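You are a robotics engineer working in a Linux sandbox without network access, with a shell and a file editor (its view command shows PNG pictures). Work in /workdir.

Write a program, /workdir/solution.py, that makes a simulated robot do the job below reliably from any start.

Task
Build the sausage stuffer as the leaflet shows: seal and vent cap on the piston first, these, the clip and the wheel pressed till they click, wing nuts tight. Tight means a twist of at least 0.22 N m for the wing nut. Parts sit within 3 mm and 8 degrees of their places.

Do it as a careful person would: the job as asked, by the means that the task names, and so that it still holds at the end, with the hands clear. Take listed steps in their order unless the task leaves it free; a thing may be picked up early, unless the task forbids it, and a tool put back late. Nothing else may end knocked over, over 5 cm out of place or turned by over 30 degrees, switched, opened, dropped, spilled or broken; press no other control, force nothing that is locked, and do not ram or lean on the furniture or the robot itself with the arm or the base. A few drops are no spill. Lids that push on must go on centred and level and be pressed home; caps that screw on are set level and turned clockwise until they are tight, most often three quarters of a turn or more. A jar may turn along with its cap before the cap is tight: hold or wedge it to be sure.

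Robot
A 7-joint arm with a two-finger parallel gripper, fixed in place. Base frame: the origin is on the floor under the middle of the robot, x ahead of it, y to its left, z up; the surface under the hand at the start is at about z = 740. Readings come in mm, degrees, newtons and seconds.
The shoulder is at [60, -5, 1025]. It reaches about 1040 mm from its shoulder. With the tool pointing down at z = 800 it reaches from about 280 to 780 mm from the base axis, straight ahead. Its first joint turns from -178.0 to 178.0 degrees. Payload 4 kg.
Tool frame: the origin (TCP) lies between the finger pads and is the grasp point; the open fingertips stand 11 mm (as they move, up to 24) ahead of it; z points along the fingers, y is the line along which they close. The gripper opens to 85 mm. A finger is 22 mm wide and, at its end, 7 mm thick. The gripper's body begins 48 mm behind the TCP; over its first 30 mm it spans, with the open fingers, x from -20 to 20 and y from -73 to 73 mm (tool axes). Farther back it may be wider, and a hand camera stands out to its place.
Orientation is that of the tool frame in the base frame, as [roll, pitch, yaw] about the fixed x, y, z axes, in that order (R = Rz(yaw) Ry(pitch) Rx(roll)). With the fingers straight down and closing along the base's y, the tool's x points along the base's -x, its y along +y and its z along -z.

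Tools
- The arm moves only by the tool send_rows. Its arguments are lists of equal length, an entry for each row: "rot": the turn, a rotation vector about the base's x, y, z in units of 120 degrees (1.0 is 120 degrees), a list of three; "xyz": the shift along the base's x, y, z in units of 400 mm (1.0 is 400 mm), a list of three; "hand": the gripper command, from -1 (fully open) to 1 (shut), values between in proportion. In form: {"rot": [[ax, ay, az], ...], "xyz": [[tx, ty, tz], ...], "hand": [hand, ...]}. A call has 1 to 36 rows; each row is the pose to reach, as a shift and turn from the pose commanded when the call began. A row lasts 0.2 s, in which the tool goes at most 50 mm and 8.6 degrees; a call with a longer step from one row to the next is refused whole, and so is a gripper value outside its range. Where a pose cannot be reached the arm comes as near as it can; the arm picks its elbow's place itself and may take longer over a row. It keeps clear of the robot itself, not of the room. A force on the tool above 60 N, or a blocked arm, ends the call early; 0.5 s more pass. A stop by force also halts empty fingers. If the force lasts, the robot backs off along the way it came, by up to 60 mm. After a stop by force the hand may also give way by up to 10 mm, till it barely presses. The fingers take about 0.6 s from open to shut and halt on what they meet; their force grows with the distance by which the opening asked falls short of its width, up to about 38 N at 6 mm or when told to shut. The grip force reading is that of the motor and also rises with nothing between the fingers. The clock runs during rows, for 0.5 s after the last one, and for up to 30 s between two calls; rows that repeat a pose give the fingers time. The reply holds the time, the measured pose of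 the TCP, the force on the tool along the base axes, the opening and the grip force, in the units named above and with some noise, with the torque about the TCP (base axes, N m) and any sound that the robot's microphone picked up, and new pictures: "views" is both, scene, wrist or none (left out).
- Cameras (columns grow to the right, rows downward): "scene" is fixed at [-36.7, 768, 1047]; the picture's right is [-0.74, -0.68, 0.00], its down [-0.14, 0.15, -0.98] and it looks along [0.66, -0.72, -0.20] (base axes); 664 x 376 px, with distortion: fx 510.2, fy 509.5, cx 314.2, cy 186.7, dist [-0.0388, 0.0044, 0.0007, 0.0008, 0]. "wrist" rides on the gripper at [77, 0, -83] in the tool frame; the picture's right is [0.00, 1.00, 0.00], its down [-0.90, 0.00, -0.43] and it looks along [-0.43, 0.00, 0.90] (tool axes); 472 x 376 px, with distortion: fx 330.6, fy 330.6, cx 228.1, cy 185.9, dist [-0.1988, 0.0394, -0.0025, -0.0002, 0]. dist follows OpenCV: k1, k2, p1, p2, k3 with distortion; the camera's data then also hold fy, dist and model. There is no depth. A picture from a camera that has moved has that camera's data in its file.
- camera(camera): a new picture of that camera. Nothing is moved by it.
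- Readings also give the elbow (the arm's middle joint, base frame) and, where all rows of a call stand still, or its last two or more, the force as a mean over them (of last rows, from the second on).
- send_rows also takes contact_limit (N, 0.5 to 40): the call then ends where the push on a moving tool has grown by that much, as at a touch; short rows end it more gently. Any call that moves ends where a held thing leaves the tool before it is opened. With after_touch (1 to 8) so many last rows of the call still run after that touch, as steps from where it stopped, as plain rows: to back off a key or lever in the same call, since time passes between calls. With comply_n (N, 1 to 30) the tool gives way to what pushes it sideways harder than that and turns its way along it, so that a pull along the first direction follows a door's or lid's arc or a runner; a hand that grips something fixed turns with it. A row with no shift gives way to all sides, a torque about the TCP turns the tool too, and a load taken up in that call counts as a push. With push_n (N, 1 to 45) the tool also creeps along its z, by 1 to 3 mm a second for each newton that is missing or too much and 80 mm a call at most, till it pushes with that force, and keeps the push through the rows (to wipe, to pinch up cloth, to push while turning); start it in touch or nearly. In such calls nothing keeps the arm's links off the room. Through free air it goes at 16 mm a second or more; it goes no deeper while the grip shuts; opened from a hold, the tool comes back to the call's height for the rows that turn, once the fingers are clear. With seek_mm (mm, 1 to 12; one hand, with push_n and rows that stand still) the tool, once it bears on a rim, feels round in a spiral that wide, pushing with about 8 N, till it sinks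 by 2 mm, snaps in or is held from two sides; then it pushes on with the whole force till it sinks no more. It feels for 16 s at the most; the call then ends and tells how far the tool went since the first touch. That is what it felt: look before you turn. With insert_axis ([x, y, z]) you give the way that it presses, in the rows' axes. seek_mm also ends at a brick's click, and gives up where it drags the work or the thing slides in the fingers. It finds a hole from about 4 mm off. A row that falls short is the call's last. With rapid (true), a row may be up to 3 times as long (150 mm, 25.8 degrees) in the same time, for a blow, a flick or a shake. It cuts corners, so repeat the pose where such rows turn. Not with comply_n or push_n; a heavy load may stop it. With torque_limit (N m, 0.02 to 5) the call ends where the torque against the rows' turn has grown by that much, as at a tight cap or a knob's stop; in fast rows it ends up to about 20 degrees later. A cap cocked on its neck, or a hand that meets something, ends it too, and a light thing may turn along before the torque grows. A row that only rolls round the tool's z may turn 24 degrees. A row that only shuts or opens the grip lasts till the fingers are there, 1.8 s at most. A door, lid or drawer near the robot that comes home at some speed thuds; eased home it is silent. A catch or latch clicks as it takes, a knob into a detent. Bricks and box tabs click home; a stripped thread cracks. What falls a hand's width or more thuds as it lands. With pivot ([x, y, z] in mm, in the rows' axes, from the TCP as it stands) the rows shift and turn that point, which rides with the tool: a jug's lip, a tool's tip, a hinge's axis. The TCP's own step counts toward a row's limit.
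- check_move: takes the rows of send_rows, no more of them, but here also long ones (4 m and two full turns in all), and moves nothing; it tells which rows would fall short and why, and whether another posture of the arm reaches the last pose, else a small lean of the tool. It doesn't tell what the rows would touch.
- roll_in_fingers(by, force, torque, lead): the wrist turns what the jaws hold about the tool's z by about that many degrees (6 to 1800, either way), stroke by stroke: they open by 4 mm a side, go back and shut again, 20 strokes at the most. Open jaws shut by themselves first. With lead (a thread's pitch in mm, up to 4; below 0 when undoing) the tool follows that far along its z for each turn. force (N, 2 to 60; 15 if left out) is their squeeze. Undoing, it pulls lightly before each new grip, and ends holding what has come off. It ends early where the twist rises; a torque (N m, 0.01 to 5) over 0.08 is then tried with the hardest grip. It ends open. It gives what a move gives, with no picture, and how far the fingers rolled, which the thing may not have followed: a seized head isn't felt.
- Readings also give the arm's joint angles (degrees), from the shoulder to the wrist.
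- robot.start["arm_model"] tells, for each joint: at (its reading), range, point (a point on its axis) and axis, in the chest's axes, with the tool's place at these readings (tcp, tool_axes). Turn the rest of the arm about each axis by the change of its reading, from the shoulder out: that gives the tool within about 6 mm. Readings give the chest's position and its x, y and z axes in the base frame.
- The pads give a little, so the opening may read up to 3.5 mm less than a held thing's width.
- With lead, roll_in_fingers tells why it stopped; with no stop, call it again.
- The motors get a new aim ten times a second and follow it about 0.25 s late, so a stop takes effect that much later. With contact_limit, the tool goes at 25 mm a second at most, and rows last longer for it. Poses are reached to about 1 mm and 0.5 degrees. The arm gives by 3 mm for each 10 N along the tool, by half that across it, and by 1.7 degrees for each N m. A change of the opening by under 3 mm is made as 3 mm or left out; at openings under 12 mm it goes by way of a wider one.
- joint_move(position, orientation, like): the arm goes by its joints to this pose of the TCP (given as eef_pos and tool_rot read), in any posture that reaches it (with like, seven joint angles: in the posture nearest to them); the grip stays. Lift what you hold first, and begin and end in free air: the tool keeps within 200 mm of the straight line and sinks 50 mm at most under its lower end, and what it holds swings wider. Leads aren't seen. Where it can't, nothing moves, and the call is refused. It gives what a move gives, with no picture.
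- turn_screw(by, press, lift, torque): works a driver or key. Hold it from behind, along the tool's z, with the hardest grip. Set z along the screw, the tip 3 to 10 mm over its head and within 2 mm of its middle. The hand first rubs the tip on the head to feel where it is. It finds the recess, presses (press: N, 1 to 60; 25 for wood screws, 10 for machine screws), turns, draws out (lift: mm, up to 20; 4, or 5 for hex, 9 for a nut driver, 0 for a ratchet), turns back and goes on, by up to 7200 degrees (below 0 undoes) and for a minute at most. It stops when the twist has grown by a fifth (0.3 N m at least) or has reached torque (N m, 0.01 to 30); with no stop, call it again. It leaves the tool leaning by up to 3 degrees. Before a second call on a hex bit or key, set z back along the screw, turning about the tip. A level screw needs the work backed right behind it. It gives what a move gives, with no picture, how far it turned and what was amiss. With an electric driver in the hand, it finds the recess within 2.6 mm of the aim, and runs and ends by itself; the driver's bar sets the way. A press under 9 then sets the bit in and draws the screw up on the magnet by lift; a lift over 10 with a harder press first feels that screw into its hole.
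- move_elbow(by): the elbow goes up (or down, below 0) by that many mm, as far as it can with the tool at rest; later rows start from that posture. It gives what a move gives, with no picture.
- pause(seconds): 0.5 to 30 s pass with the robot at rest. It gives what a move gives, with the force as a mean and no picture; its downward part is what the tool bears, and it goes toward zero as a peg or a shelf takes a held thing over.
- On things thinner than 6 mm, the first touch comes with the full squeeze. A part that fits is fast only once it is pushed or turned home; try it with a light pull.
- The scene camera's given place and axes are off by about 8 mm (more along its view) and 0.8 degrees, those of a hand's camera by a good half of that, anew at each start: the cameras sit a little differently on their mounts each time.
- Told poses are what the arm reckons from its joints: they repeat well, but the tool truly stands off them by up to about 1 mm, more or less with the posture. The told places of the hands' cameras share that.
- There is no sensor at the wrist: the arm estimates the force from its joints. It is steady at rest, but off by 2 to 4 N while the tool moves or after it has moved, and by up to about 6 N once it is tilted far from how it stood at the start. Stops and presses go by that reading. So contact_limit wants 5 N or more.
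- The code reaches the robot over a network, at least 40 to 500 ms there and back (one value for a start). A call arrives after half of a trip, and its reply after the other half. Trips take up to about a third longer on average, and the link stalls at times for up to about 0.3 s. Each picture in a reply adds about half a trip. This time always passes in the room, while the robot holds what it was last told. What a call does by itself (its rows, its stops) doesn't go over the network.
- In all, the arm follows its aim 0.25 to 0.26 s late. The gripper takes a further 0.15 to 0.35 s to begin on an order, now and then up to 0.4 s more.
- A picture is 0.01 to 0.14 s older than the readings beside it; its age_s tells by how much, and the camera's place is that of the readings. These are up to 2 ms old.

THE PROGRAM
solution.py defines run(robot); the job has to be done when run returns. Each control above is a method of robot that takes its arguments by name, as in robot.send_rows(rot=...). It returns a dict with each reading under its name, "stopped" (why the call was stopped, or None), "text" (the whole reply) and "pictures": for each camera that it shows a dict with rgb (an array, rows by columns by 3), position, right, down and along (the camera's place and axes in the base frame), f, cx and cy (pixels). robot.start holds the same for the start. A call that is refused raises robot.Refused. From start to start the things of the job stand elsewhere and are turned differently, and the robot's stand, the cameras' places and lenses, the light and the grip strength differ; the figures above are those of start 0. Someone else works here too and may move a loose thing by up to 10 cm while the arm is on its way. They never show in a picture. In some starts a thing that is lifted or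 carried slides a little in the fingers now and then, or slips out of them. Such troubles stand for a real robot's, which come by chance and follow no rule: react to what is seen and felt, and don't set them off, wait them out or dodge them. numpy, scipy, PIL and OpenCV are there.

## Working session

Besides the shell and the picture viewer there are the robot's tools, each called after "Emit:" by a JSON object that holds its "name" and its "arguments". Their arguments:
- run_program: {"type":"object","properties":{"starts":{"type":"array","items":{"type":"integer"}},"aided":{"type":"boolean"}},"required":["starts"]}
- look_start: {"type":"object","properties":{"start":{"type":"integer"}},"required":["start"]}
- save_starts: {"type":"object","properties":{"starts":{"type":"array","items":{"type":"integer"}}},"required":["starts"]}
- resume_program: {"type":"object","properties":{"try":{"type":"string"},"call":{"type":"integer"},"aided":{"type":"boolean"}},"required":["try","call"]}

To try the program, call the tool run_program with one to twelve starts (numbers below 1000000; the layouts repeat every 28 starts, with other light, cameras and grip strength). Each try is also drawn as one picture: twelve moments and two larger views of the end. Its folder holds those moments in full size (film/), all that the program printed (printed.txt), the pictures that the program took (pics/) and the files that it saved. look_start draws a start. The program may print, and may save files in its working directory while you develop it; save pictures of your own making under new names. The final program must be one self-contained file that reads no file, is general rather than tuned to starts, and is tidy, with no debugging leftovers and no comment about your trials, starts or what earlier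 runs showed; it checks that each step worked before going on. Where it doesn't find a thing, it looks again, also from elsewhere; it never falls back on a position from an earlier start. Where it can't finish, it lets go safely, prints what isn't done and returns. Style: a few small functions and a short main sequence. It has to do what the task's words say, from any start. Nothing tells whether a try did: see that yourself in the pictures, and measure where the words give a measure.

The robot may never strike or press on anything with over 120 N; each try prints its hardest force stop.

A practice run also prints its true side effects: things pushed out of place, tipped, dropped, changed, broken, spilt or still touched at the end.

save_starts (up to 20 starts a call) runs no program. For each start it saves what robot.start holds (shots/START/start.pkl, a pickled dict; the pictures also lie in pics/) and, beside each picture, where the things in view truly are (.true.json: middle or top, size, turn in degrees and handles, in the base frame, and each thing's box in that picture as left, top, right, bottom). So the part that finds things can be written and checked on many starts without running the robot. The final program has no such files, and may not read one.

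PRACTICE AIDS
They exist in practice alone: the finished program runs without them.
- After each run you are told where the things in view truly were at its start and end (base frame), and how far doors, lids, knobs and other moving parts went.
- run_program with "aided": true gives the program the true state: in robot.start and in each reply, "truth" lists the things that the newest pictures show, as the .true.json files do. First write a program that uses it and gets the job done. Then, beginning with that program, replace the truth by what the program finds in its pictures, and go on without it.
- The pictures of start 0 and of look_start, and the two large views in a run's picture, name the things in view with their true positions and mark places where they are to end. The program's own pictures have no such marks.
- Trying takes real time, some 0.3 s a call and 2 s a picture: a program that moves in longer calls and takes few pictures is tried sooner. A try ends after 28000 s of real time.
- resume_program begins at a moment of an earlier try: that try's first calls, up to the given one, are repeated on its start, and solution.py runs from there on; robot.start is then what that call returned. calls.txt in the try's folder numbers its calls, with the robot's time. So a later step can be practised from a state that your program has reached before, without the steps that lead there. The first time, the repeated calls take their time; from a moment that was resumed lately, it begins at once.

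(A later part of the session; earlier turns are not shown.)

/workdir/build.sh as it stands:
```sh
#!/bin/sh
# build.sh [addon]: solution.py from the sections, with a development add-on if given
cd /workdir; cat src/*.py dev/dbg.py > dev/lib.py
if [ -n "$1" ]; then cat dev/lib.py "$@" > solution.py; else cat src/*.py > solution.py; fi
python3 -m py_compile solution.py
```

Emit:
{"name": "run_program", "arguments": {"starts": [0,1,3,4,7,8,10,11], "aided": true}}

```text
start 0: the program ran to its end; ended at 279 s after 148 calls; force stops 0; side effects: stuffer barrel on the floor; stuffer nozzle on the floor; stuffer clip on the floor; stuffer piston on the floor; stuffer seal on the floor; stuffer head on the floor; picture: runs/028_start0/film.png
truly, at the start (base frame, mm): stuffer stand middle [606.0, 194.0, 824.0], turned -89.0 degrees; stuffer barrel middle [619.0, 444.0, 797.0], turned 85.0 degrees; stuffing nozzle middle [432.0, 255.0, 751.0], turned -78.0 degrees; stuffer piston middle [647.0, 24.0, 822.0], turned -140.0 degrees; stuffer crosshead middle [460.0, -1.0, 751.0], turned -132.0 degrees; nozzle clip middle [374.0, 342.0, 748.0], turned 55.0 degrees; piston seal middle [530.0, 352.0, 745.0], turned -66.0 degrees; vent cap middle [535.0, -75.0, 746.0], turned -151.0 degrees; wing nut middle [432.0, 155.0, 750.0], turned 88.0 degrees; wing nut middle [376.0, 202.0, 750.0], turned -103.0 degrees; hand wheel middle [567.0, -19.0, 752.0], turned 125.0 degrees; yellow sprouting tier middle [466.0, -240.0, 761.0], turned 61.0 degrees; orange sprouting tier middle [641.0, -264.0, 761.0], turned 11.0 degrees; siphon cap middle [488.0, -378.0, 751.0], turned -89.0 degrees; wooden lid knob middle [418.0, -394.0, 754.0], turned -89.0 degrees
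truly, at the end (base frame, mm): stuffer stand middle [606.0, 194.0, 824.0], turned -89.0 degrees; stuffer barrel middle [440.0, 806.0, 36.0], turned 0.0 degrees; vent cap middle [535.0, -75.0, 746.0], turned -151.0 degrees; wing nut middle [-541.0, 593.0, 10.0], turned 129.0 degrees; hand wheel middle [567.0, -18.0, 752.0], turned 125.0 degrees
DROP seal 130 False unseen
vent cap blocked
DROP wing nut 60 moving dist 286 tilt 0 z [740.0, 760.0] [376.0, 202.0, 750.0]
DROP wing nut 130 still dist 717 tilt 98 z [-7.0, 21.0] [943.0, 170.0, 7.0]
DROP clip 205 True unseen
DROP wheel 60 still dist 1 tilt 0 z [740.0, 765.0] [567.0, -18.0, 752.0]
DROP nozzle 205 moving dist 121 tilt 90 z [-9.0, 32.0] [267.0, 357.0, 11.0]
DROP crosshead 205 moving dist 18 tilt 0 z [0.0, 22.0] [288.0, -500.0, 11.0]
DROP piston 60 still dist 322 tilt 101 z [-45.0, 85.0] [514.0, 241.0, 20.0]
DROP barrel 60 True unseen

start 1: the program ran to its end; ended at 366 s after 160 calls; force stops 0; side effects: stuffer clip on the floor; stuffer piston on the floor; stuffer head on the floor; stuffer nut1 on the floor; stuffer nut2 on the floor; stuffer wheel on the floor; picture: runs/028_start1/film.png
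truly, at the start (base frame, mm): stuffer stand middle [688.0, 218.0, 824.0], turned -69.0 degrees; stuffer barrel middle [750.0, 424.0, 797.0], turned 149.0 degrees; stuffing nozzle middle [506.0, 274.0, 751.0], turned -87.0 degrees; stuffer piston middle [718.0, 34.0, 822.0], turned -149.0 degrees; stuffer crosshead middle [532.0, 83.0, 751.0], turned -153.0 degrees; nozzle clip middle [464.0, 339.0, 748.0], turned -99.0 degrees; piston seal middle [587.0, 456.0, 745.0], turned 134.0 degrees; vent cap middle [780.0, -46.0, 746.0], turned 12.0 degrees; wing nut middle [478.0, 147.0, 750.0], turned -74.0 degrees; wing nut middle [436.0, -52.0, 750.0], turned -23.0 degrees; hand wheel middle [604.0, -2.0, 752.0], turned 9.0 degrees
truly, at the end (base frame, mm): stuffer stand middle [688.0, 218.0, 824.0], turned -69.0 degrees; stuffer barrel middle [753.0, -63.0, 784.0], turned -51.0 degrees; stuffing nozzle middle [535.0, 294.0, 751.0], turned 80.0 degrees; stuffer crosshead middle [330.0, -470.0, 11.0], turned -173.0 degrees; piston seal middle [448.0, -336.0, 745.0], turned 167.0 degrees; vent cap middle [818.0, -96.0, 746.0], turned -57.0 degrees; yellow sprouting tier middle [537.0, -240.0, 761.0], turned 61.0 degrees; orange sprouting tier middle [712.0, -264.0, 761.0], turned 11.0 degrees; wooden lid knob middle [489.0, -394.0, 754.0], turned -89.0 degrees; siphon cap middle [560.0, -438.0, 751.0], turned -89.0 degrees; sprouter catch bowl middle [685.0, -436.0, 765.0], turned -89.0 degrees
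DROP seal 205 still dist 69 tilt 180 z [740.0, 750.0] [448.0, -336.0, 745.0]
DROP vent cap 130 moving dist 109 tilt 89 z [737.0, 755.0] [681.0, -29.0, 746.0]
DROP wing nut 205 still dist 377 tilt 0 z [740.0, 760.0] [478.0, 147.0, 750.0]
DROP wing nut 205 moving dist 483 tilt 98 z [-7.0, 21.0] [506.0, 910.0, 7.0]
DROP clip 60 still dist 32 tilt 0 z [0.0, 17.0] [326.0, 484.0, 8.0]
DROP wheel 205 still dist 536 tilt 37 z [-16.0, 48.0] [-195.0, -288.0, 16.0]
DROP nozzle 205 moving dist 54 tilt 172 z [731.0, 772.0] [535.0, 294.0, 751.0]
DROP crosshead 205 moving dist 20 tilt 180 z [0.0, 22.0] [330.0, -470.0, 11.0]
DROP piston 60 True unseen
DROP barrel 130 still dist 173 tilt 90 z [729.0, 839.0] [753.0, -63.0, 784.0]

start 3: the program ran to its end; ended at 246 s after 129 calls; force stops 0; side effects: stuffer barrel on the floor; stuffer nozzle on the floor; stuffer piston on the floor; stuffer seal on the floor; stuffer head on the floor; stuffer wheel on the floor; picture: runs/028_start3/film.png
truly, at the start (base frame, mm): stuffer stand middle [606.0, 264.0, 824.0], turned -89.0 degrees; stuffer barrel middle [588.0, 437.0, 797.0], turned -29.0 degrees; stuffing nozzle middle [459.0, 368.0, 751.0], turned -95.0 degrees; stuffer piston middle [658.0, 76.0, 822.0], turned -151.0 degrees; stuffer crosshead middle [503.0, 89.0, 751.0], turned 54.0 degrees; nozzle clip middle [673.0, 508.0, 748.0], turned -167.0 degrees; piston seal middle [411.0, 469.0, 745.0], turned -8.0 degrees; vent cap middle [386.0, -56.0, 746.0], turned 164.0 degrees; wing nut middle [378.0, 223.0, 750.0], turned -104.0 degrees; wing nut middle [412.0, 167.0, 750.0], turned 107.0 degrees; hand wheel middle [531.0, -10.0, 752.0], turned 39.0 degrees; yellow sprouting tier middle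 [466.0, -169.0, 761.0], turned 61.0 degrees; orange sprouting tier middle [641.0, -193.0, 761.0], turned 11.0 degrees; siphon cap middle [488.0, -307.0, 751.0], turned -89.0 degrees
truly, at the end (base frame, mm): stuffer stand middle [606.0, 264.0, 824.0], turned -89.0 degrees; stuffer barrel middle [-170.0, -296.0, 36.0], turned 81.0 degrees; stuffer piston middle [-312.0, -513.0, 20.0], turned 64.0 degrees; nozzle clip middle [673.0, 508.0, 748.0], turned -167.0 degrees; vent cap middle [386.0, -56.0, 746.0], turned 164.0 degrees; wing nut middle [539.0, -416.0, 747.0], turned -49.0 degrees; wing nut middle [558.0, -293.0, 747.0], turned 129.0 degrees; filler stopper middle [420.0, -413.0, 752.0], turned -89.0 degrees; wooden lid knob middle [418.0, -323.0, 754.0], turned -89.0 degrees; siphon cap middle [490.0, -427.0, 751.0], turned -89.0 degrees; sprouter lid middle [472.0, -558.0, 752.0], turned -69.0 degrees; siphon cap middle [493.0, -372.0, 751.0], turned -88.0 degrees; sprouter catch bowl middle [614.0, -365.0, 765.0], turned -89.0 degrees; yellow sprouting tier middle [466.0, -169.0, 761.0], turned 61.0 degrees; green sprouting tier middle [647.0, -537.0, 761.0], turned -9.0 degrees
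DROP seal 130 True unseen
vent cap blocked
DROP wing nut 205 moving dist 144 tilt 98 z [733.0, 761.0] [558.0, -293.0, 747.0]
DROP wing nut 205 still dist 110 tilt 98 z [733.0, 761.0] [539.0, -416.0, 747.0]
clip blocked
DROP wheel 60 moving dist 656 tilt 180 z [0.0, 25.0] [-362.0, 456.0, 12.0]
DROP nozzle 60 moving dist 692 tilt 172 z [-9.0, 32.0] [985.0, 513.0, 11.0]
DROP crosshead 60 still dist 138 tilt 90 z [0.0, 28.0] [408.0, 397.0, 14.0]
DROP piston 130 still dist 611 tilt 101 z [-44.0, 84.0] [-301.0, -481.0, 20.0]
DROP barrel 60 still dist 509 tilt 90 z [-22.0, 94.0] [-170.0, -296.0, 36.0]

start 4: the program ran to its end; ended at 299 s after 151 calls; force stops 0; side effects: stuffer barrel on the floor; stuffer nozzle on the floor; stuffer head on the floor; stuffer wheel on the floor; stuffer head was dropped, not set down; stuffer piston was dropped, not set down; picture: runs/028_start4/film.png
truly, at the start (base frame, mm): stuffer stand middle [537.0, 257.0, 824.0], turned -85.0 degrees; stuffer barrel middle [559.0, 513.0, 797.0], turned -140.0 degrees; stuffing nozzle middle [395.0, 337.0, 751.0], turned -88.0 degrees; stuffer piston middle [469.0, 30.0, 822.0], turned 25.0 degrees; stuffer crosshead middle [371.0, 69.0, 751.0], turned -119.0 degrees; nozzle clip middle [363.0, 397.0, 748.0], turned 48.0 degrees; piston seal middle [481.0, 440.0, 745.0], turned 13.0 degrees; vent cap middle [630.0, 77.0, 746.0], turned -150.0 degrees; wing nut middle [312.0, 507.0, 750.0], turned 105.0 degrees; wing nut middle [303.0, 237.0, 750.0], turned 54.0 degrees; hand wheel middle [320.0, -68.0, 752.0], turned 98.0 degrees; yellow sprouting tier middle [395.0, -169.0, 761.0], turned 61.0 degrees; orange sprouting tier middle [571.0, -194.0, 761.0],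 turned 11.0 degrees; siphon cap middle [417.0, -308.0, 751.0], turned -89.0 degrees; wooden lid knob middle [348.0, -324.0, 754.0], turned -89.0 degrees; siphon cap middle [418.0, -368.0, 751.0], turned -89.0 degrees
truly, at the end (base frame, mm): stuffer stand middle [537.0, 257.0, 824.0], turned -85.0 degrees; stuffer barrel middle [41.0, 510.0, 36.0], turned -74.0 degrees; nozzle clip middle [375.0, 409.0, 748.0], turned 123.0 degrees; vent cap middle [630.0, 77.0, 746.0], turned -150.0 degrees; wing nut middle [293.0, 475.0, 750.0], turned 106.0 degrees
DROP seal 205 False unseen
vent cap blocked
DROP wing nut 205 still dist 110 tilt 98 z [743.0, 771.0] [407.0, -519.0, 757.0]
DROP wing nut 60 still dist 1 tilt 0 z [740.0, 760.0] [293.0, 475.0, 750.0]
DROP clip 130 moving dist 17 tilt 90 z [740.0, 757.0] [375.0, 409.0, 748.0]
DROP wheel 130 moving dist 1199 tilt 37 z [-16.0, 48.0] [-888.0, -460.0, 16.0]
DROP nozzle 60 True unseen
DROP crosshead 205 still dist 102 tilt 0 z [0.0, 22.0] [181.0, -516.0, 11.0]
DROP piston 130 still dist 1 tilt 0 z [749.0, 914.0] [311.0, -469.0, 831.0]
DROP barrel 60 False unseen

start 7: the program ran to its end; ended at 277 s after 140 calls; force stops 0; side effects: stuffer barrel on the floor; stuffer clip on the floor; stuffer seal on the floor; stuffer head on the floor; stuffer nut1 on the floor; stuffer wheel on the floor; picture: runs/028_start7/film.png
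truly, at the start (base frame, mm): stuffer stand middle [686.0, 176.0, 824.0], turned -108.0 degrees; stuffer barrel middle [731.0, 443.0, 797.0], turned 159.0 degrees; stuffing nozzle middle [497.0, 232.0, 751.0], turned -69.0 degrees; stuffer piston middle [502.0, 87.0, 822.0], turned 70.0 degrees; stuffer crosshead middle [501.0, -39.0, 751.0], turned -132.0 degrees; nozzle clip middle [526.0, 328.0, 748.0], turned 46.0 degrees; piston seal middle [609.0, 378.0, 745.0], turned -111.0 degrees; vent cap middle [427.0, 149.0, 746.0], turned 17.0 degrees; wing nut middle [512.0, 464.0, 750.0], turned 91.0 degrees; wing nut middle [601.0, -72.0, 750.0], turned -73.0 degrees; hand wheel middle [643.0, -126.0, 752.0], turned -54.0 degrees; yellow sprouting tier middle [537.0, -240.0, 761.0], turned 61.0 degrees; orange sprouting tier middle [712.0, -264.0, 761.0], turned 11.0 degrees
truly, at the end (base frame, mm): stuffer stand middle [686.0, 176.0, 824.0], turned -108.0 degrees; stuffer barrel middle [449.0, 614.0, 36.0], turned -81.0 degrees; stuffing nozzle middle [462.0, 331.0, 751.0], turned -24.0 degrees; stuffer piston middle [709.0, -49.0, 760.0], turned 111.0 degrees; stuffer crosshead middle [310.0, -467.0, 11.0], turned -131.0 degrees; nozzle clip middle [285.0, 461.0, 8.0], turned 47.0 degrees; piston seal middle [765.0, -68.0, 5.0], turned -118.0 degrees; vent cap middle [427.0, 149.0, 746.0], turned 17.0 degrees; wing nut middle [-164.0, 502.0, 10.0], turned -10.0 degrees; wing nut middle [438.0, -371.0, 750.0], turned -73.0 degrees
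DROP seal 60 moving dist 720 tilt 0 z [0.0, 10.0] [765.0, -68.0, 5.0]
vent cap blocked
DROP wing nut 60 still dist 1 tilt 0 z [740.0, 760.0] [438.0, -371.0, 750.0]
DROP wing nut 205 moving dist 859 tilt 0 z [740.0, 760.0] [438.0, -371.0, 750.0]
DROP clip 130 moving dist 18 tilt 0 z [0.0, 17.0] [285.0, 461.0, 8.0]
DROP wheel 205 moving dist 634 tilt 180 z [0.0, 25.0] [494.0, 139.0, 12.0]
DROP nozzle 130 moving dist 29 tilt 8 z [731.0, 772.0] [462.0, 331.0, 751.0]
DROP crosshead 60 still dist 1 tilt 0 z [0.0, 22.0] [310.0, -467.0, 11.0]
DROP piston 130 moving dist 132 tilt 101 z [695.0, 825.0] [709.0, -49.0, 760.0]
DROP barrel 130 still dist 312 tilt 90 z [-22.0, 94.0] [449.0, 614.0, 36.0]

start 8: the program ran to its end; ended at 311 s after 144 calls; force stops 0; side effects: stuffer nozzle on the floor; stuffer piston on the floor; stuffer nut1 on the floor; stuffer nut2 on the floor; picture: runs/028_start8/film.png
truly, at the start (base frame, mm): stuffer stand middle [577.0, 356.0, 824.0], turned -100.0 degrees; stuffer barrel middle [566.0, 596.0, 797.0], turned 3.0 degrees; stuffing nozzle middle [426.0, 408.0, 751.0], turned -65.0 degrees; stuffer piston middle [415.0, 105.0, 822.0], turned 55.0 degrees; stuffer crosshead middle [660.0, 160.0, 751.0], turned 144.0 degrees; nozzle clip middle [394.0, 502.0, 748.0], turned -42.0 degrees; piston seal middle [408.0, 260.0, 745.0], turned -86.0 degrees; vent cap middle [336.0, 62.0, 746.0], turned -162.0 degrees; wing nut middle [369.0, 357.0, 750.0], turned -83.0 degrees; wing nut middle [483.0, 187.0, 750.0], turned 43.0 degrees; hand wheel middle [564.0, 123.0, 752.0], turned -141.0 degrees
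truly, at the end (base frame, mm): stuffer stand middle [577.0, 356.0, 824.0], turned -100.0 degrees; stuffer barrel middle [622.0, -86.0, 811.0], turned -33.0 degrees; stuffer crosshead middle [329.0, -480.0, 751.0], turned 160.0 degrees; nozzle clip middle [469.0, 530.0, 748.0], turned -41.0 degrees; piston seal middle [490.0, -297.0, 745.0], turned -86.0 degrees; vent cap middle [336.0, 62.0, 746.0], turned -162.0 degrees; hand wheel middle [578.0, 101.0, 752.0], turned -139.0 degrees; orange sprouting tier middle [617.0, -79.0, 761.0], turned -2.0 degrees; leaflet middle [827.0, -256.0, 873.0], turned -89.0 degrees; sprouter catch bowl middle [579.0, -259.0, 765.0], turned -89.0 degrees; yellow sprouting tier middle [431.0, -63.0, 761.0], turned 61.0 degrees; siphon cap middle [453.0, -201.0, 751.0], turned -89.0 degrees; siphon cap middle [454.0, -261.0, 751.0], turned -89.0 degrees; wooden lid knob middle [383.0, -217.0, 754.0], turned -89.0 degrees; siphon cap middle [450.0, -324.0, 751.0], turned -86.0 degrees; green sprouting tier middle [611.0, -431.0, 761.0], turned -9.0 degrees
DROP seal 60 moving dist 13 tilt 0 z [740.0, 750.0] [490.0, -297.0, 745.0]
vent cap blocked
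DROP wing nut 60 moving dist 130 tilt 98 z [-7.0, 21.0] [241.0, 595.0, 7.0]
DROP wing nut 205 still dist 130 tilt 98 z [-7.0, 21.0] [241.0, 595.0, 7.0]
clip the fingers missed the clip
DROP wheel 60 moving dist 10 tilt 0 z [740.0, 765.0] [578.0, 101.0, 752.0]
DROP nozzle 60 still dist 275 tilt 172 z [-9.0, 32.0] [53.0, -371.0, 11.0]
DROP crosshead 60 moving dist 22 tilt 0 z [740.0, 762.0] [329.0, -480.0, 751.0]
DROP piston 205 moving dist 90 tilt 101 z [-43.0, 83.0] [205.0, 488.0, 20.0]
DROP barrel 205 moving dist 39 tilt 65 z [740.0, 881.0] [622.0, -86.0, 811.0]

start 10: the program ran to its end; ended at 316 s after 155 calls; force stops 0; side effects: stuffer nozzle on the floor; stuffer piston on the floor; stuffer seal on the floor; stuffer head on the floor; stuffer wheel on the floor; stuffer piston was dropped, not set down; picture: runs/028_start10/film.png
truly, at the start (base frame, mm): stuffer stand middle [657.0, 251.0, 824.0], turned -84.0 degrees; stuffer barrel middle [710.0, 470.0, 797.0], turned -72.0 degrees; stuffing nozzle middle [484.0, 321.0, 751.0], turned -79.0 degrees; stuffer piston middle [714.0, 71.0, 822.0], turned -134.0 degrees; stuffer crosshead middle [548.0, 16.0, 751.0], turned -141.0 degrees; nozzle clip middle [432.0, 258.0, 748.0], turned -86.0 degrees; piston seal middle [575.0, 512.0, 745.0], turned -41.0 degrees; vent cap middle [443.0, 390.0, 746.0], turned 145.0 degrees; wing nut middle [507.0, 206.0, 750.0], turned 122.0 degrees; wing nut middle [567.0, 405.0, 750.0], turned 36.0 degrees; hand wheel middle [777.0, -6.0, 752.0], turned 95.0 degrees
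truly, at the end (base frame, mm): stuffer stand middle [657.0, 251.0, 824.0], turned -84.0 degrees; stuffer barrel middle [750.0, 6.0, 784.0], turned -65.0 degrees; stuffer piston middle [306.0, -471.0, 82.0], turned -127.0 degrees; nozzle clip middle [422.0, -379.0, 748.0], turned -86.0 degrees; vent cap middle [467.0, 372.0, 746.0], turned -71.0 degrees; wing nut middle [503.0, -291.0, 750.0], turned 121.0 degrees; wing nut middle [619.0, 429.0, 750.0], turned 35.0 degrees; hand wheel middle [491.0, -280.0, 12.0], turned -177.0 degrees; yellow sprouting tier middle [537.0, -169.0, 761.0], turned 61.0 degrees; orange sprouting tier middle [712.0, -193.0, 761.0], turned 11.0 degrees; siphon cap middle [559.0, -307.0, 751.0], turned -89.0 degrees; wooden lid knob middle [489.0, -323.0, 754.0], turned -93.0 degrees; siphon cap middle [560.0, -367.0, 751.0], turned -89.0 degrees; sprouter catch bowl middle [685.0, -365.0, 765.0], turned -89.0 degrees; filler stopper middle [491.0, -413.0, 752.0], turned -89.0 degrees; siphon cap middle [561.0, -427.0, 751.0], turned -89.0 degrees
DROP seal 205 moving dist 517 tilt 0 z [0.0, 10.0] [-15.0, -297.0, 5.0]
DROP vent cap 60 still dist 39 tilt 90 z [739.0, 754.0] [467.0, 372.0, 746.0]
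DROP wing nut 130 still dist 1 tilt 0 z [740.0, 760.0] [503.0, -291.0, 750.0]
wing nut the fingers missed the wing nut
DROP clip 60 moving dist 18 tilt 0 z [740.0, 757.0] [422.0, -379.0, 748.0]
DROP wheel 60 moving dist 781 tilt 180 z [0.0, 25.0] [491.0, -280.0, 12.0]
DROP nozzle 60 moving dist 786 tilt 90 z [-9.0, 32.0] [1060.0, 650.0, 11.0]
DROP crosshead 60 still dist 0 tilt 0 z [0.0, 22.0] [294.0, 476.0, 11.0]
DROP piston 60 moving dist 6 tilt 0 z [0.0, 164.0] [306.0, -471.0, 82.0]
DROP barrel 205 moving dist 190 tilt 90 z [735.0, 834.0] [750.0, 6.0, 784.0]

start 11: the program ran to its end; ended at 348 s after 173 calls; force stops 0; side effects: stuffer barrel on the floor; stuffer piston on the floor; stuffer vent on the floor; stuffer head on the floor; stuffer nut2 on the floor; stuffer wheel on the floor; picture: runs/028_start11/film.png
truly, at the start (base frame, mm): stuffer stand middle [601.0, 199.0, 824.0], turned -107.0 degrees; stuffer barrel middle [636.0, 439.0, 797.0], turned 137.0 degrees; stuffing nozzle middle [436.0, 134.0, 751.0], turned -91.0 degrees; stuffer piston middle [654.0, 31.0, 822.0], turned -140.0 degrees; stuffer crosshead middle [488.0, -21.0, 751.0], turned -122.0 degrees; nozzle clip middle [525.0, 381.0, 748.0], turned 175.0 degrees; piston seal middle [458.0, 315.0, 745.0], turned -53.0 degrees; vent cap middle [381.0, -147.0, 746.0], turned 116.0 degrees; wing nut middle [383.0, 397.0, 750.0], turned 135.0 degrees; wing nut middle [378.0, 21.0, 750.0], turned 113.0 degrees; hand wheel middle [753.0, -82.0, 752.0], turned 52.0 degrees; leaflet middle [854.0, 197.0, 873.0], turned -89.0 degrees
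truly, at the end (base frame, mm): stuffer stand middle [601.0, 200.0, 824.0], turned -107.0 degrees; stuffer barrel middle [400.0, -644.0, 42.0], turned 110.0 degrees; stuffer piston middle [-463.0, -520.0, 20.0], turned -66.0 degrees; stuffer crosshead middle [114.0, 523.0, 11.0], turned -101.0 degrees; nozzle clip middle [506.0, 401.0, 748.0], turned 171.0 degrees; piston seal middle [504.0, -297.0, 770.0], turned -52.0 degrees; wing nut middle [345.0, 365.0, 747.0], turned 136.0 degrees; wing nut middle [301.0, 476.0, 10.0], turned 130.0 degrees; hand wheel middle [144.0, -541.0, 12.0], turned -72.0 degrees; filler stopper middle [420.0, -484.0, 752.0], turned -89.0 degrees; wooden lid knob middle [418.0, -394.0, 754.0], turned -89.0 degrees; siphon cap middle [489.0, -438.0, 751.0], turned -89.0 degrees; siphon cap middle [490.0, -498.0, 751.0], turned -89.0 degrees; siphon cap middle [488.0, -378.0, 751.0], turned -89.0 degrees; sprouter lid middle [472.0, -629.0, 752.0], turned -69.0 degrees; yellow sprouting tier middle [466.0, -240.0, 761.0], turned 61.0 degrees
DROP seal 130 still dist 6 tilt 51 z [738.0, 801.0] [504.0, -297.0, 770.0]
DROP vent cap 130 True unseen
DROP wing nut 60 moving dist 7 tilt 0 z [0.0, 20.0] [301.0, 476.0, 10.0]
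DROP wing nut 60 moving dist 50 tilt 98 z [737.0, 757.0] [345.0, 365.0, 747.0]
DROP clip 60 moving dist 27 tilt 0 z [740.0, 757.0] [506.0, 401.0, 748.0]
DROP wheel 205 still dist 153 tilt 0 z [0.0, 25.0] [185.0, -555.0, 12.0]
DROP nozzle 130 still dist 641 tilt 172 z [-9.0, 32.0] [790.0, 552.0, 11.0]
DROP crosshead 130 moving dist 36 tilt 0 z [0.0, 22.0] [114.0, 523.0, 11.0]
DROP piston 205 moving dist 775 tilt 101 z [-43.0, 83.0] [-463.0, -520.0, 20.0]
DROP barrel 205 still dist 197 tilt 90 z [-16.0, 100.0] [400.0, -644.0, 42.0]
```

```bash
cd /workdir; ./build.sh dev/log.py
```

```text
(no output)
```

Emit:
{"name": "run_program", "arguments": {"starts": [5,6,12,14,16,9,17,18,19,20,21,22], "aided": true}}

```text
start 5: the program crashed; ended at 863 s after 448 calls; force stops 0; side effects: stuffer clip is still touched; picture: runs/029_start5/film.png
truly, at the start (base frame, mm): stuffer stand middle [642.0, 224.0, 824.0], turned -64.0 degrees; stuffer barrel middle [673.0, 435.0, 797.0], turned -150.0 degrees; stuffing nozzle middle [521.0, 303.0, 751.0], turned -57.0 degrees; stuffer piston middle [569.0, 49.0, 822.0], turned 44.0 degrees; stuffer crosshead middle [485.0, 107.0, 751.0], turned 30.0 degrees; nozzle clip middle [440.0, 414.0, 748.0], turned -132.0 degrees; piston seal middle [531.0, 453.0, 745.0], turned 34.0 degrees; vent cap middle [451.0, -5.0, 746.0], turned -66.0 degrees; wing nut middle [486.0, 398.0, 750.0], turned 131.0 degrees; wing nut middle [445.0, 225.0, 750.0], turned 84.0 degrees; hand wheel middle [661.0, -24.0, 752.0], turned 133.0 degrees
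truly, at the end (base frame, mm): stuffer stand middle [642.0, 224.0, 824.0], turned -64.0 degrees; stuffer barrel middle [645.0, 225.0, 811.0], turned -64.0 degrees; stuffing nozzle middle [571.0, 190.0, 771.0], turned -64.0 degrees; stuffer piston middle [551.0, -67.0, 822.0], turned 104.0 degrees; stuffer crosshead middle [485.0, 107.0, 751.0], turned 30.0 degrees; nozzle clip middle [600.0, 203.0, 813.0], turned -64.0 degrees; piston seal middle [551.0, -67.0, 754.0], turned 77.0 degrees; vent cap middle [546.0, -48.0, 768.0], turned 62.0 degrees; wing nut middle [486.0, 398.0, 750.0], turned 131.0 degrees; wing nut middle [445.0, 225.0, 750.0], turned 84.0 degrees; hand wheel middle [661.0, -24.0, 752.0], turned 133.0 degrees; leaflet middle [889.0, 233.0, 873.0], turned -89.0 degrees; yellow sprouting tier middle [502.0, -204.0, 761.0], turned 61.0 degrees; orange sprouting tier middle [677.0, -229.0, 761.0], turned 11.0 degrees
Trying to fit the vent cap: the vent cap is not where it was.
Trying to fit the vent cap: it slipped out of the fingers.
Traceback (most recent call last):
  File "solution.py", line 1353, in run
    try: _run(Counted(robot))
         ~~~~^^^^^^^^^^^^^^^^
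  File "solution.py", line 1187, in run
    while steps and persist(fitter, *steps[0]):
                    ~~~~~~~^^^^^^^^^^^^^^^^^^^
  File "solution.py", line 1349, in persist
    return _persist(fitter,name,step)
  File "solution.py", line 1175, in persist
    step(attempt)
    ~~~~^^^^^^^^^
  File "solution.py", line 1245, in g
    r=f(self,*a,**k)
  File "solution.py", line 1158, in mount
    self.fit(part)
    ~~~~~~~~^^^^^^
  File "solution.py", line 1245, in g
    r=f(self,*a,**k)
  File "solution.py", line 1098, in fit
    free = self.insert(part, self.seats[part])
  File "solution.py", line 1245, in g
    r=f(self,*a,**k)
  File "solution.py", line 1082, in insert
    scene.aim(part, self.sight())
    ~~~~~~~~~^^^^^^^^^^^^^^^^^^^^
  File "solution.py", line 880, in aim
    pose, match = align(mesh, self.poses[host], [shot], self.things(host).values(), (3, 3, 0, 0, 0, 0.5))
                  ~~~~~^^^^^^^^^^^^^^^^^^^^^^^^^^^^^^^^^^^^^^^^^^^^^^^^^^^^^^^^^^^^^^^^^^^^^^^^^^^^^^^^^^
  File "solution.py", line 1288, in align
    log('align',brief(p),'d',vec(change(pose,new)),'m %.2f'%m,fmt(new),versus(p,new))
                                                                       ~~~~~~^^^^^^^
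  File "solution.py", line 1277, in versus
    c=[t for t in CTX['truth'] or [] if t['name']==TRUE_NAME[part.name]]
                                                             ^^^^^^^^^
AttributeError: 'NoneType' object has no attribute 'name'

start 6: the program crashed; ended at 712 s after 380 calls; force stops 0; side effects: stuffer clip is still touched; picture: runs/029_start6/film.png
truly, at the start (base frame, mm): stuffer stand middle [598.0, 317.0, 824.0], turned -117.0 degrees; stuffer barrel middle [643.0, 524.0, 797.0], turned -48.0 degrees; stuffing nozzle middle [445.0, 473.0, 751.0], turned -71.0 degrees; stuffer piston middle [654.0, 154.0, 822.0], turned -134.0 degrees; stuffer crosshead middle [536.0, 122.0, 751.0], turned -77.0 degrees; nozzle clip middle [420.0, 588.0, 748.0], turned -108.0 degrees; piston seal middle [561.0, 614.0, 745.0], turned -19.0 degrees; vent cap middle [419.0, 216.0, 746.0], turned -156.0 degrees; wing nut middle [484.0, 547.0, 750.0], turned 9.0 degrees; wing nut middle [583.0, 14.0, 750.0], turned -166.0 degrees; hand wheel middle [403.0, 292.0, 752.0], turned -169.0 degrees
truly, at the end (base frame, mm): stuffer stand middle [579.0, 308.0, 824.0], turned -115.0 degrees; stuffer barrel middle [582.0, 308.0, 811.0], turned -115.0 degrees; stuffing nozzle middle [507.0, 340.0, 771.0], turned -115.0 degrees; stuffer piston middle [655.0, 154.0, 822.0], turned -135.0 degrees; stuffer crosshead middle [536.0, 122.0, 751.0], turned -77.0 degrees; nozzle clip middle [537.0, 328.0, 812.0], turned -115.0 degrees; piston seal middle [655.0, 154.0, 754.0], turned -40.0 degrees; vent cap middle [641.0, 140.0, 768.0], turned -147.0 degrees; wing nut middle [484.0, 547.0, 750.0], turned 9.0 degrees; wing nut middle [583.0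, 14.0, 750.0], turned -166.0 degrees; hand wheel middle [403.0, 292.0, 752.0], turned -169.0 degrees; leaflet middle [853.0, 339.0, 873.0], turned -89.0 degrees; yellow sprouting tier middle [466.0, -98.0, 761.0], turned 61.0 degrees
Traceback (most recent call last):
  File "solution.py", line 1353, in run
    try: _run(Counted(robot))
         ~~~~^^^^^^^^^^^^^^^^
  File "solution.py", line 1187, in run
    while steps and persist(fitter, *steps[0]):
                    ~~~~~~~^^^^^^^^^^^^^^^^^^^
  File "solution.py", line 1349, in persist
    return _persist(fitter,name,step)
  File "solution.py", line 1175, in persist
    step(attempt)
    ~~~~^^^^^^^^^
  File "solution.py", line 1245, in g
    r=f(self,*a,**k)
  File "solution.py", line 1158, in mount
    self.fit(part)
    ~~~~~~~~^^^^^^
  File "solution.py", line 1245, in g
    r=f(self,*a,**k)
  File "solution.py", line 1098, in fit
    free = self.insert(part, self.seats[part])
  File "solution.py", line 1245, in g
    r=f(self,*a,**k)
  File "solution.py", line 1082, in insert
    scene.aim(part, self.sight())
    ~~~~~~~~~^^^^^^^^^^^^^^^^^^^^
  File "solution.py", line 880, in aim
    pose, match = align(mesh, self.poses[host], [shot], self.things(host).values(), (3, 3, 0, 0, 0, 0.5))
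                  ~~~~~^^^^^^^^^^^^^^^^^^^^^^^^^^^^^^^^^^^^^^^^^^^^^^^^^^^^^^^^^^^^^^^^^^^^^^^^^^^^^^^^^^
  File "solution.py", line 1288, in align
    log('align',brief(p),'d',vec(change(pose,new)),'m %.2f'%m,fmt(new),versus(p,new))
                                                                       ~~~~~~^^^^^^^
  File "solution.py", line 1277, in versus
    c=[t for t in CTX['truth'] or [] if t['name']==TRUE_NAME[part.name]]
                                                             ^^^^^^^^^
AttributeError: 'NoneType' object has no attribute 'name'

start 12: the program crashed; ended at 772 s after 420 calls; force stops 0; side effects: stuffer clip is still touched; picture: runs/029_start12/film.png
truly, at the start (base frame, mm): stuffer stand middle [633.0, 304.0, 824.0], turned -68.0 degrees; stuffer barrel middle [684.0, 496.0, 797.0], turned -61.0 degrees; stuffing nozzle middle [509.0, 422.0, 751.0], turned -55.0 degrees; stuffer piston middle [706.0, 114.0, 822.0], turned -130.0 degrees; stuffer crosshead middle [509.0, 96.0, 751.0], turned 15.0 degrees; nozzle clip middle [432.0, 466.0, 748.0], turned -43.0 degrees; piston seal middle [548.0, 571.0, 745.0], turned -1.0 degrees; vent cap middle [422.0, 18.0, 746.0], turned -128.0 degrees; wing nut middle [486.0, 483.0, 750.0], turned -141.0 degrees; wing nut middle [420.0, 201.0, 750.0], turned 85.0 degrees; hand wheel middle [613.0, 2.0, 752.0], turned 7.0 degrees
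truly, at the end (base frame, mm): stuffer stand middle [610.0, 291.0, 824.0], turned -68.0 degrees; stuffer barrel middle [614.0, 298.0, 816.0], turned -57.0 degrees; stuffing nozzle middle [537.0, 262.0, 771.0], turned -68.0 degrees; stuffer piston middle [679.0, 108.0, 822.0], turned 164.0 degrees; stuffer crosshead middle [509.0, 96.0, 751.0], turned 15.0 degrees; nozzle clip middle [567.0, 273.0, 813.0], turned -67.0 degrees; piston seal middle [679.0, 108.0, 754.0], turned -93.0 degrees; vent cap middle [661.0, 113.0, 768.0], turned 178.0 degrees; wing nut middle [486.0, 483.0, 750.0], turned -141.0 degrees; wing nut middle [420.0, 201.0, 750.0], turned 85.0 degrees; hand wheel middle [613.0, 2.0, 752.0], turned 7.0 degrees; leaflet middle [889.0, 303.0, 873.0], turned -89.0 degrees; yellow sprouting tier middle [501.0, -134.0, 761.0], turned 61.0 degrees
Traceback (most recent call last):
  File "solution.py", line 1353, in run
    try: _run(Counted(robot))
         ~~~~^^^^^^^^^^^^^^^^
  File "solution.py", line 1187, in run
    while steps and persist(fitter, *steps[0]):
                    ~~~~~~~^^^^^^^^^^^^^^^^^^^
  File "solution.py", line 1349, in persist
    return _persist(fitter,name,step)
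  File "solution.py", line 1175, in persist
    step(attempt)
    ~~~~^^^^^^^^^
  File "solution.py", line 1245, in g
    r=f(self,*a,**k)
  File "solution.py", line 1158, in mount
    self.fit(part)
    ~~~~~~~~^^^^^^
  File "solution.py", line 1245, in g
    r=f(self,*a,**k)
  File "solution.py", line 1098, in fit
    free = self.insert(part, self.seats[part])
  File "solution.py", line 1245, in g
    r=f(self,*a,**k)
  File "solution.py", line 1082, in insert
    scene.aim(part, self.sight())
    ~~~~~~~~~^^^^^^^^^^^^^^^^^^^^
  File "solution.py", line 880, in aim
    pose, match = align(mesh, self.poses[host], [shot], self.things(host).values(), (3, 3, 0, 0, 0, 0.5))
                  ~~~~~^^^^^^^^^^^^^^^^^^^^^^^^^^^^^^^^^^^^^^^^^^^^^^^^^^^^^^^^^^^^^^^^^^^^^^^^^^^^^^^^^^
  File "solution.py", line 1288, in align
    log('align',brief(p),'d',vec(change(pose,new)),'m %.2f'%m,fmt(new),versus(p,new))
                                                                       ~~~~~~^^^^^^^
  File "solution.py", line 1277, in versus
    c=[t for t in CTX['truth'] or [] if t['name']==TRUE_NAME[part.name]]
                                                             ^^^^^^^^^
AttributeError: 'NoneType' object has no attribute 'name'

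start 14: the program crashed; ended at 705 s after 352 calls; force stops 0; side effects: stuffer clip is still touched; picture: runs/029_start14/film.png
truly, at the start (base frame, mm): stuffer stand middle [610.0, 423.0, 824.0], turned -71.0 degrees; stuffer barrel middle [593.0, 664.0, 797.0], turned 161.0 degrees; stuffing nozzle middle [423.0, 405.0, 751.0], turned -109.0 degrees; stuffer piston middle [619.0, 216.0, 822.0], turned -145.0 degrees; stuffer crosshead middle [478.0, 193.0, 751.0], turned -5.0 degrees; nozzle clip middle [388.0, 587.0, 748.0], turned -42.0 degrees; piston seal middle [428.0, 686.0, 745.0], turned -139.0 degrees; vent cap middle [548.0, 291.0, 746.0], turned 12.0 degrees; wing nut middle [484.0, 563.0, 750.0], turned 158.0 degrees; wing nut middle [727.0, 182.0, 750.0], turned -83.0 degrees; hand wheel middle [679.0, 137.0, 752.0], turned -127.0 degrees; yellow sprouting tier middle [466.0, -28.0, 761.0], turned 61.0 degrees; orange sprouting tier middle [641.0, -52.0, 761.0], turned 11.0 degrees
truly, at the end (base frame, mm): stuffer stand middle [552.0, 381.0, 824.0], turned -70.0 degrees; stuffer barrel middle [555.0, 382.0, 811.0], turned -70.0 degrees; stuffing nozzle middle [478.0, 354.0, 772.0], turned -70.0 degrees; stuffer piston middle [617.0, 215.0, 822.0], turned -144.0 degrees; stuffer crosshead middle [478.0, 193.0, 751.0], turned -5.0 degrees; nozzle clip middle [507.0, 364.0, 812.0], turned -70.0 degrees; piston seal middle [617.0, 215.0, 754.0], turned 164.0 degrees; vent cap middle [601.0, 204.0, 768.0], turned -115.0 degrees; wing nut middle [484.0, 563.0, 750.0], turned 158.0 degrees; wing nut middle [727.0, 182.0, 750.0], turned -83.0 degrees; hand wheel middle [679.0, 137.0, 752.0], turned -127.0 degrees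; leaflet middle [853.0, 410.0, 873.0], turned -89.0 degrees; yellow sprouting tier middle [466.0, -28.0, 761.0], turned 61.0 degrees; orange sprouting tier middle [641.0, -52.0, 761.0], turned 11.0 degrees
Traceback (most recent call last):
  File "solution.py", line 1353, in run
    try: _run(Counted(robot))
         ~~~~^^^^^^^^^^^^^^^^
  File "solution.py", line 1187, in run
    while steps and persist(fitter, *steps[0]):
                    ~~~~~~~^^^^^^^^^^^^^^^^^^^
  File "solution.py", line 1349, in persist
    return _persist(fitter,name,step)
  File "solution.py", line 1175, in persist
    step(attempt)
    ~~~~^^^^^^^^^
  File "solution.py", line 1245, in g
    r=f(self,*a,**k)
  File "solution.py", line 1158, in mount
    self.fit(part)
    ~~~~~~~~^^^^^^
  File "solution.py", line 1245, in g
    r=f(self,*a,**k)
  File "solution.py", line 1098, in fit
    free = self.insert(part, self.seats[part])
  File "solution.py", line 1245, in g
    r=f(self,*a,**k)
  File "solution.py", line 1082, in insert
    scene.aim(part, self.sight())
    ~~~~~~~~~^^^^^^^^^^^^^^^^^^^^
  File "solution.py", line 880, in aim
    pose, match = align(mesh, self.poses[host], [shot], self.things(host).values(), (3, 3, 0, 0, 0, 0.5))
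                  ~~~~~^^^^^^^^^^^^^^^^^^^^^^^^^^^^^^^^^^^^^^^^^^^^^^^^^^^^^^^^^^^^^^^^^^^^^^^^^^^^^^^^^^
  File "solution.py", line 1288, in align
    log('align',brief(p),'d',vec(change(pose,new)),'m %.2f'%m,fmt(new),versus(p,new))
                                                                       ~~~~~~^^^^^^^
  File "solution.py", line 1277, in versus
    c=[t for t in CTX['truth'] or [] if t['name']==TRUE_NAME[part.name]]
                                                             ^^^^^^^^^
AttributeError: 'NoneType' object has no attribute 'name'

start 16: the program crashed; ended at 829 s after 423 calls; force stops 0; side effects: stuffer clip is still touched; picture: runs/029_start16/film.png
truly, at the start (base frame, mm): stuffer stand middle [641.0, 300.0, 824.0], turned -89.0 degrees; stuffer barrel middle [724.0, 536.0, 797.0], turned -34.0 degrees; stuffing nozzle middle [495.0, 380.0, 751.0], turned -60.0 degrees; stuffer piston middle [717.0, 105.0, 822.0], turned -127.0 degrees; stuffer crosshead middle [496.0, 137.0, 751.0], turned 16.0 degrees; nozzle clip middle [448.0, 244.0, 748.0], turned -6.0 degrees; piston seal middle [498.0, 557.0, 745.0], turned -169.0 degrees; vent cap middle [619.0, 27.0, 746.0], turned 16.0 degrees; wing nut middle [402.0, 437.0, 750.0], turned 38.0 degrees; wing nut middle [411.0, 308.0, 750.0], turned -176.0 degrees; hand wheel middle [446.0, -8.0, 752.0], turned 90.0 degrees
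truly, at the end (base frame, mm): stuffer stand middle [615.0, 288.0, 824.0], turned -88.0 degrees; stuffer barrel middle [618.0, 288.0, 811.0], turned -89.0 degrees; stuffing nozzle middle [536.0, 285.0, 771.0], turned -88.0 degrees; stuffer piston middle [599.0, -53.0, 822.0], turned 153.0 degrees; stuffer crosshead middle [496.0, 137.0, 751.0], turned 16.0 degrees; nozzle clip middle [569.0, 287.0, 813.0], turned -88.0 degrees; piston seal middle [599.0, -53.0, 754.0], turned 74.0 degrees; vent cap middle [582.0, -44.0, 768.0], turned 123.0 degrees; wing nut middle [402.0, 437.0, 750.0], turned 38.0 degrees; wing nut middle [411.0, 308.0, 750.0], turned -176.0 degrees; hand wheel middle [446.0, -8.0, 752.0], turned 90.0 degrees; leaflet middle [889.0, 304.0, 873.0], turned -89.0 degrees; yellow sprouting tier middle [502.0, -134.0, 761.0], turned 61.0 degrees
Trying to fit the barrel: it slipped out of the fingers.
Traceback (most recent call last):
  File "solution.py", line 1353, in run
    try: _run(Counted(robot))
         ~~~~^^^^^^^^^^^^^^^^
  File "solution.py", line 1187, in run
    while steps and persist(fitter, *steps[0]):
                    ~~~~~~~^^^^^^^^^^^^^^^^^^^
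  File "solution.py", line 1349, in persist
    return _persist(fitter,name,step)
  File "solution.py", line 1175, in persist
    step(attempt)
    ~~~~^^^^^^^^^
  File "solution.py", line 1245, in g
    r=f(self,*a,**k)
  File "solution.py", line 1158, in mount
    self.fit(part)
    ~~~~~~~~^^^^^^
  File "solution.py", line 1245, in g
    r=f(self,*a,**k)
  File "solution.py", line 1098, in fit
    free = self.insert(part, self.seats[part])
  File "solution.py", line 1245, in g
    r=f(self,*a,**k)
  File "solution.py", line 1082, in insert
    scene.aim(part, self.sight())
    ~~~~~~~~~^^^^^^^^^^^^^^^^^^^^
  File "solution.py", line 880, in aim
    pose, match = align(mesh, self.poses[host], [shot], self.things(host).values(), (3, 3, 0, 0, 0, 0.5))
                  ~~~~~^^^^^^^^^^^^^^^^^^^^^^^^^^^^^^^^^^^^^^^^^^^^^^^^^^^^^^^^^^^^^^^^^^^^^^^^^^^^^^^^^^
  File "solution.py", line 1288, in align
    log('align',brief(p),'d',vec(change(pose,new)),'m %.2f'%m,fmt(new),versus(p,new))
                                                                       ~~~~~~^^^^^^^
  File "solution.py", line 1277, in versus
    c=[t for t in CTX['truth'] or [] if t['name']==TRUE_NAME[part.name]]
                                                             ^^^^^^^^^
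AttributeError: 'NoneType' object has no attribute 'name'

start 9: the program crashed; ended at 844 s after 448 calls; force stops 0; side effects: stuffer clip is still touched; picture: runs/029_start9/film.png
truly, at the start (base frame, mm): stuffer stand middle [641.0, 300.0, 824.0], turned -89.0 degrees; stuffer barrel middle [736.0, 548.0, 797.0], turned -129.0 degrees; stuffing nozzle middle [542.0, 444.0, 751.0], turned -89.0 degrees; stuffer piston middle [566.0, 84.0, 822.0], turned -48.0 degrees; stuffer crosshead middle [481.0, 142.0, 751.0], turned -114.0 degrees; nozzle clip middle [451.0, 481.0, 748.0], turned 115.0 degrees; piston seal middle [491.0, 564.0, 745.0], turned 92.0 degrees; vent cap middle [770.0, 71.0, 746.0], turned 143.0 degrees; wing nut middle [455.0, 259.0, 750.0], turned 47.0 degrees; wing nut middle [398.0, 178.0, 750.0], turned -14.0 degrees; hand wheel middle [638.0, 31.0, 752.0], turned 48.0 degrees
truly, at the end (base frame, mm): stuffer stand middle [613.0, 287.0, 824.0], turned -88.0 degrees; stuffer barrel middle [617.0, 287.0, 811.0], turned -89.0 degrees; stuffing nozzle middle [535.0, 285.0, 771.0], turned -88.0 degrees; stuffer piston middle [565.0, 109.0, 822.0], turned 165.0 degrees; stuffer crosshead middle [481.0, 142.0, 751.0], turned -114.0 degrees; nozzle clip middle [566.0, 286.0, 813.0], turned 92.0 degrees; piston seal middle [565.0, 109.0, 754.0], turned -132.0 degrees; vent cap middle [546.0, 114.0, 768.0], turned 158.0 degrees; wing nut middle [455.0, 259.0, 750.0], turned 47.0 degrees; wing nut middle [398.0, 178.0, 750.0], turned -14.0 degrees; hand wheel middle [638.0, 31.0, 752.0], turned 48.0 degrees; leaflet middle [889.0, 304.0, 873.0], turned -89.0 degrees
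Traceback (most recent call last):
  File "solution.py", line 1353, in run
    try: _run(Counted(robot))
         ~~~~^^^^^^^^^^^^^^^^
  File "solution.py", line 1187, in run
    while steps and persist(fitter, *steps[0]):
                    ~~~~~~~^^^^^^^^^^^^^^^^^^^
  File "solution.py", line 1349, in persist
    return _persist(fitter,name,step)
  File "solution.py", line 1175, in persist
    step(attempt)
    ~~~~^^^^^^^^^
  File "solution.py", line 1245, in g
    r=f(self,*a,**k)
  File "solution.py", line 1158, in mount
    self.fit(part)
    ~~~~~~~~^^^^^^
  File "solution.py", line 1245, in g
    r=f(self,*a,**k)
  File "solution.py", line 1098, in fit
    free = self.insert(part, self.seats[part])
  File "solution.py", line 1245, in g
    r=f(self,*a,**k)
  File "solution.py", line 1082, in insert
    scene.aim(part, self.sight())
    ~~~~~~~~~^^^^^^^^^^^^^^^^^^^^
  File "solution.py", line 880, in aim
    pose, match = align(mesh, self.poses[host], [shot], self.things(host).values(), (3, 3, 0, 0, 0, 0.5))
                  ~~~~~^^^^^^^^^^^^^^^^^^^^^^^^^^^^^^^^^^^^^^^^^^^^^^^^^^^^^^^^^^^^^^^^^^^^^^^^^^^^^^^^^^
  File "solution.py", line 1288, in align
    log('align',brief(p),'d',vec(change(pose,new)),'m %.2f'%m,fmt(new),versus(p,new))
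                                                                       ~~~~~~^^^^^^^
  File "solution.py", line 1277, in versus
    c=[t for t in CTX['truth'] or [] if t['name']==TRUE_NAME[part.name]]
                                                             ^^^^^^^^^
AttributeError: 'NoneType' object has no attribute 'name'

start 17: the program crashed; ended at 615 s after 338 calls; force stops 0; side effects: stuffer clip is still touched; picture: runs/029_start17/film.png
truly, at the start (base frame, mm): stuffer stand middle [606.0, 194.0, 824.0], turned -89.0 degrees; stuffer barrel middle [634.0, 398.0, 797.0], turned -69.0 degrees; stuffing nozzle middle [411.0, 226.0, 751.0], turned -93.0 degrees; stuffer piston middle [650.0, -11.0, 822.0], turned -152.0 degrees; stuffer crosshead middle [437.0, 17.0, 751.0], turned -46.0 degrees; nozzle clip middle [395.0, 462.0, 748.0], turned -100.0 degrees; piston seal middle [483.0, 422.0, 745.0], turned -95.0 degrees; vent cap middle [358.0, 126.0, 746.0], turned -11.0 degrees; wing nut middle [475.0, 95.0, 750.0], turned -108.0 degrees; wing nut middle [391.0, 328.0, 750.0], turned 162.0 degrees; hand wheel middle [700.0, -118.0, 752.0], turned 58.0 degrees
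truly, at the end (base frame, mm): stuffer stand middle [606.0, 194.0, 824.0], turned -89.0 degrees; stuffer barrel middle [610.0, 193.0, 811.0], turned -90.0 degrees; stuffing nozzle middle [528.0, 192.0, 771.0], turned -89.0 degrees; stuffer piston middle [649.0, -13.0, 822.0], turned -152.0 degrees; stuffer crosshead middle [437.0, 17.0, 751.0], turned -46.0 degrees; nozzle clip middle [559.0, 193.0, 813.0], turned -89.0 degrees; piston seal middle [649.0, -13.0, 754.0], turned -97.0 degrees; vent cap middle [632.0, -22.0, 768.0], turned -142.0 degrees; wing nut middle [475.0, 95.0, 750.0], turned -108.0 degrees; wing nut middle [391.0, 328.0, 750.0], turned 162.0 degrees; hand wheel middle [700.0, -118.0, 752.0], turned 58.0 degrees; leaflet middle [853.0, 197.0, 873.0], turned -89.0 degrees
Traceback (most recent call last):
  File "solution.py", line 1353, in run
    try: _run(Counted(robot))
         ~~~~^^^^^^^^^^^^^^^^
  File "solution.py", line 1187, in run
    while steps and persist(fitter, *steps[0]):
                    ~~~~~~~^^^^^^^^^^^^^^^^^^^
  File "solution.py", line 1349, in persist
    return _persist(fitter,name,step)
  File "solution.py", line 1175, in persist
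    step(attempt)
    ~~~~^^^^^^^^^
  File "solution.py", line 1245, in g
    r=f(self,*a,**k)
  File "solution.py", line 1158, in mount
    self.fit(part)
    ~~~~~~~~^^^^^^
  File "solution.py", line 1245, in g
    r=f(self,*a,**k)
  File "solution.py", line 1098, in fit
    free = self.insert(part, self.seats[part])
  File "solution.py", line 1245, in g
    r=f(self,*a,**k)
  File "solution.py", line 1082, in insert
    scene.aim(part, self.sight())
    ~~~~~~~~~^^^^^^^^^^^^^^^^^^^^
  File "solution.py", line 880, in aim
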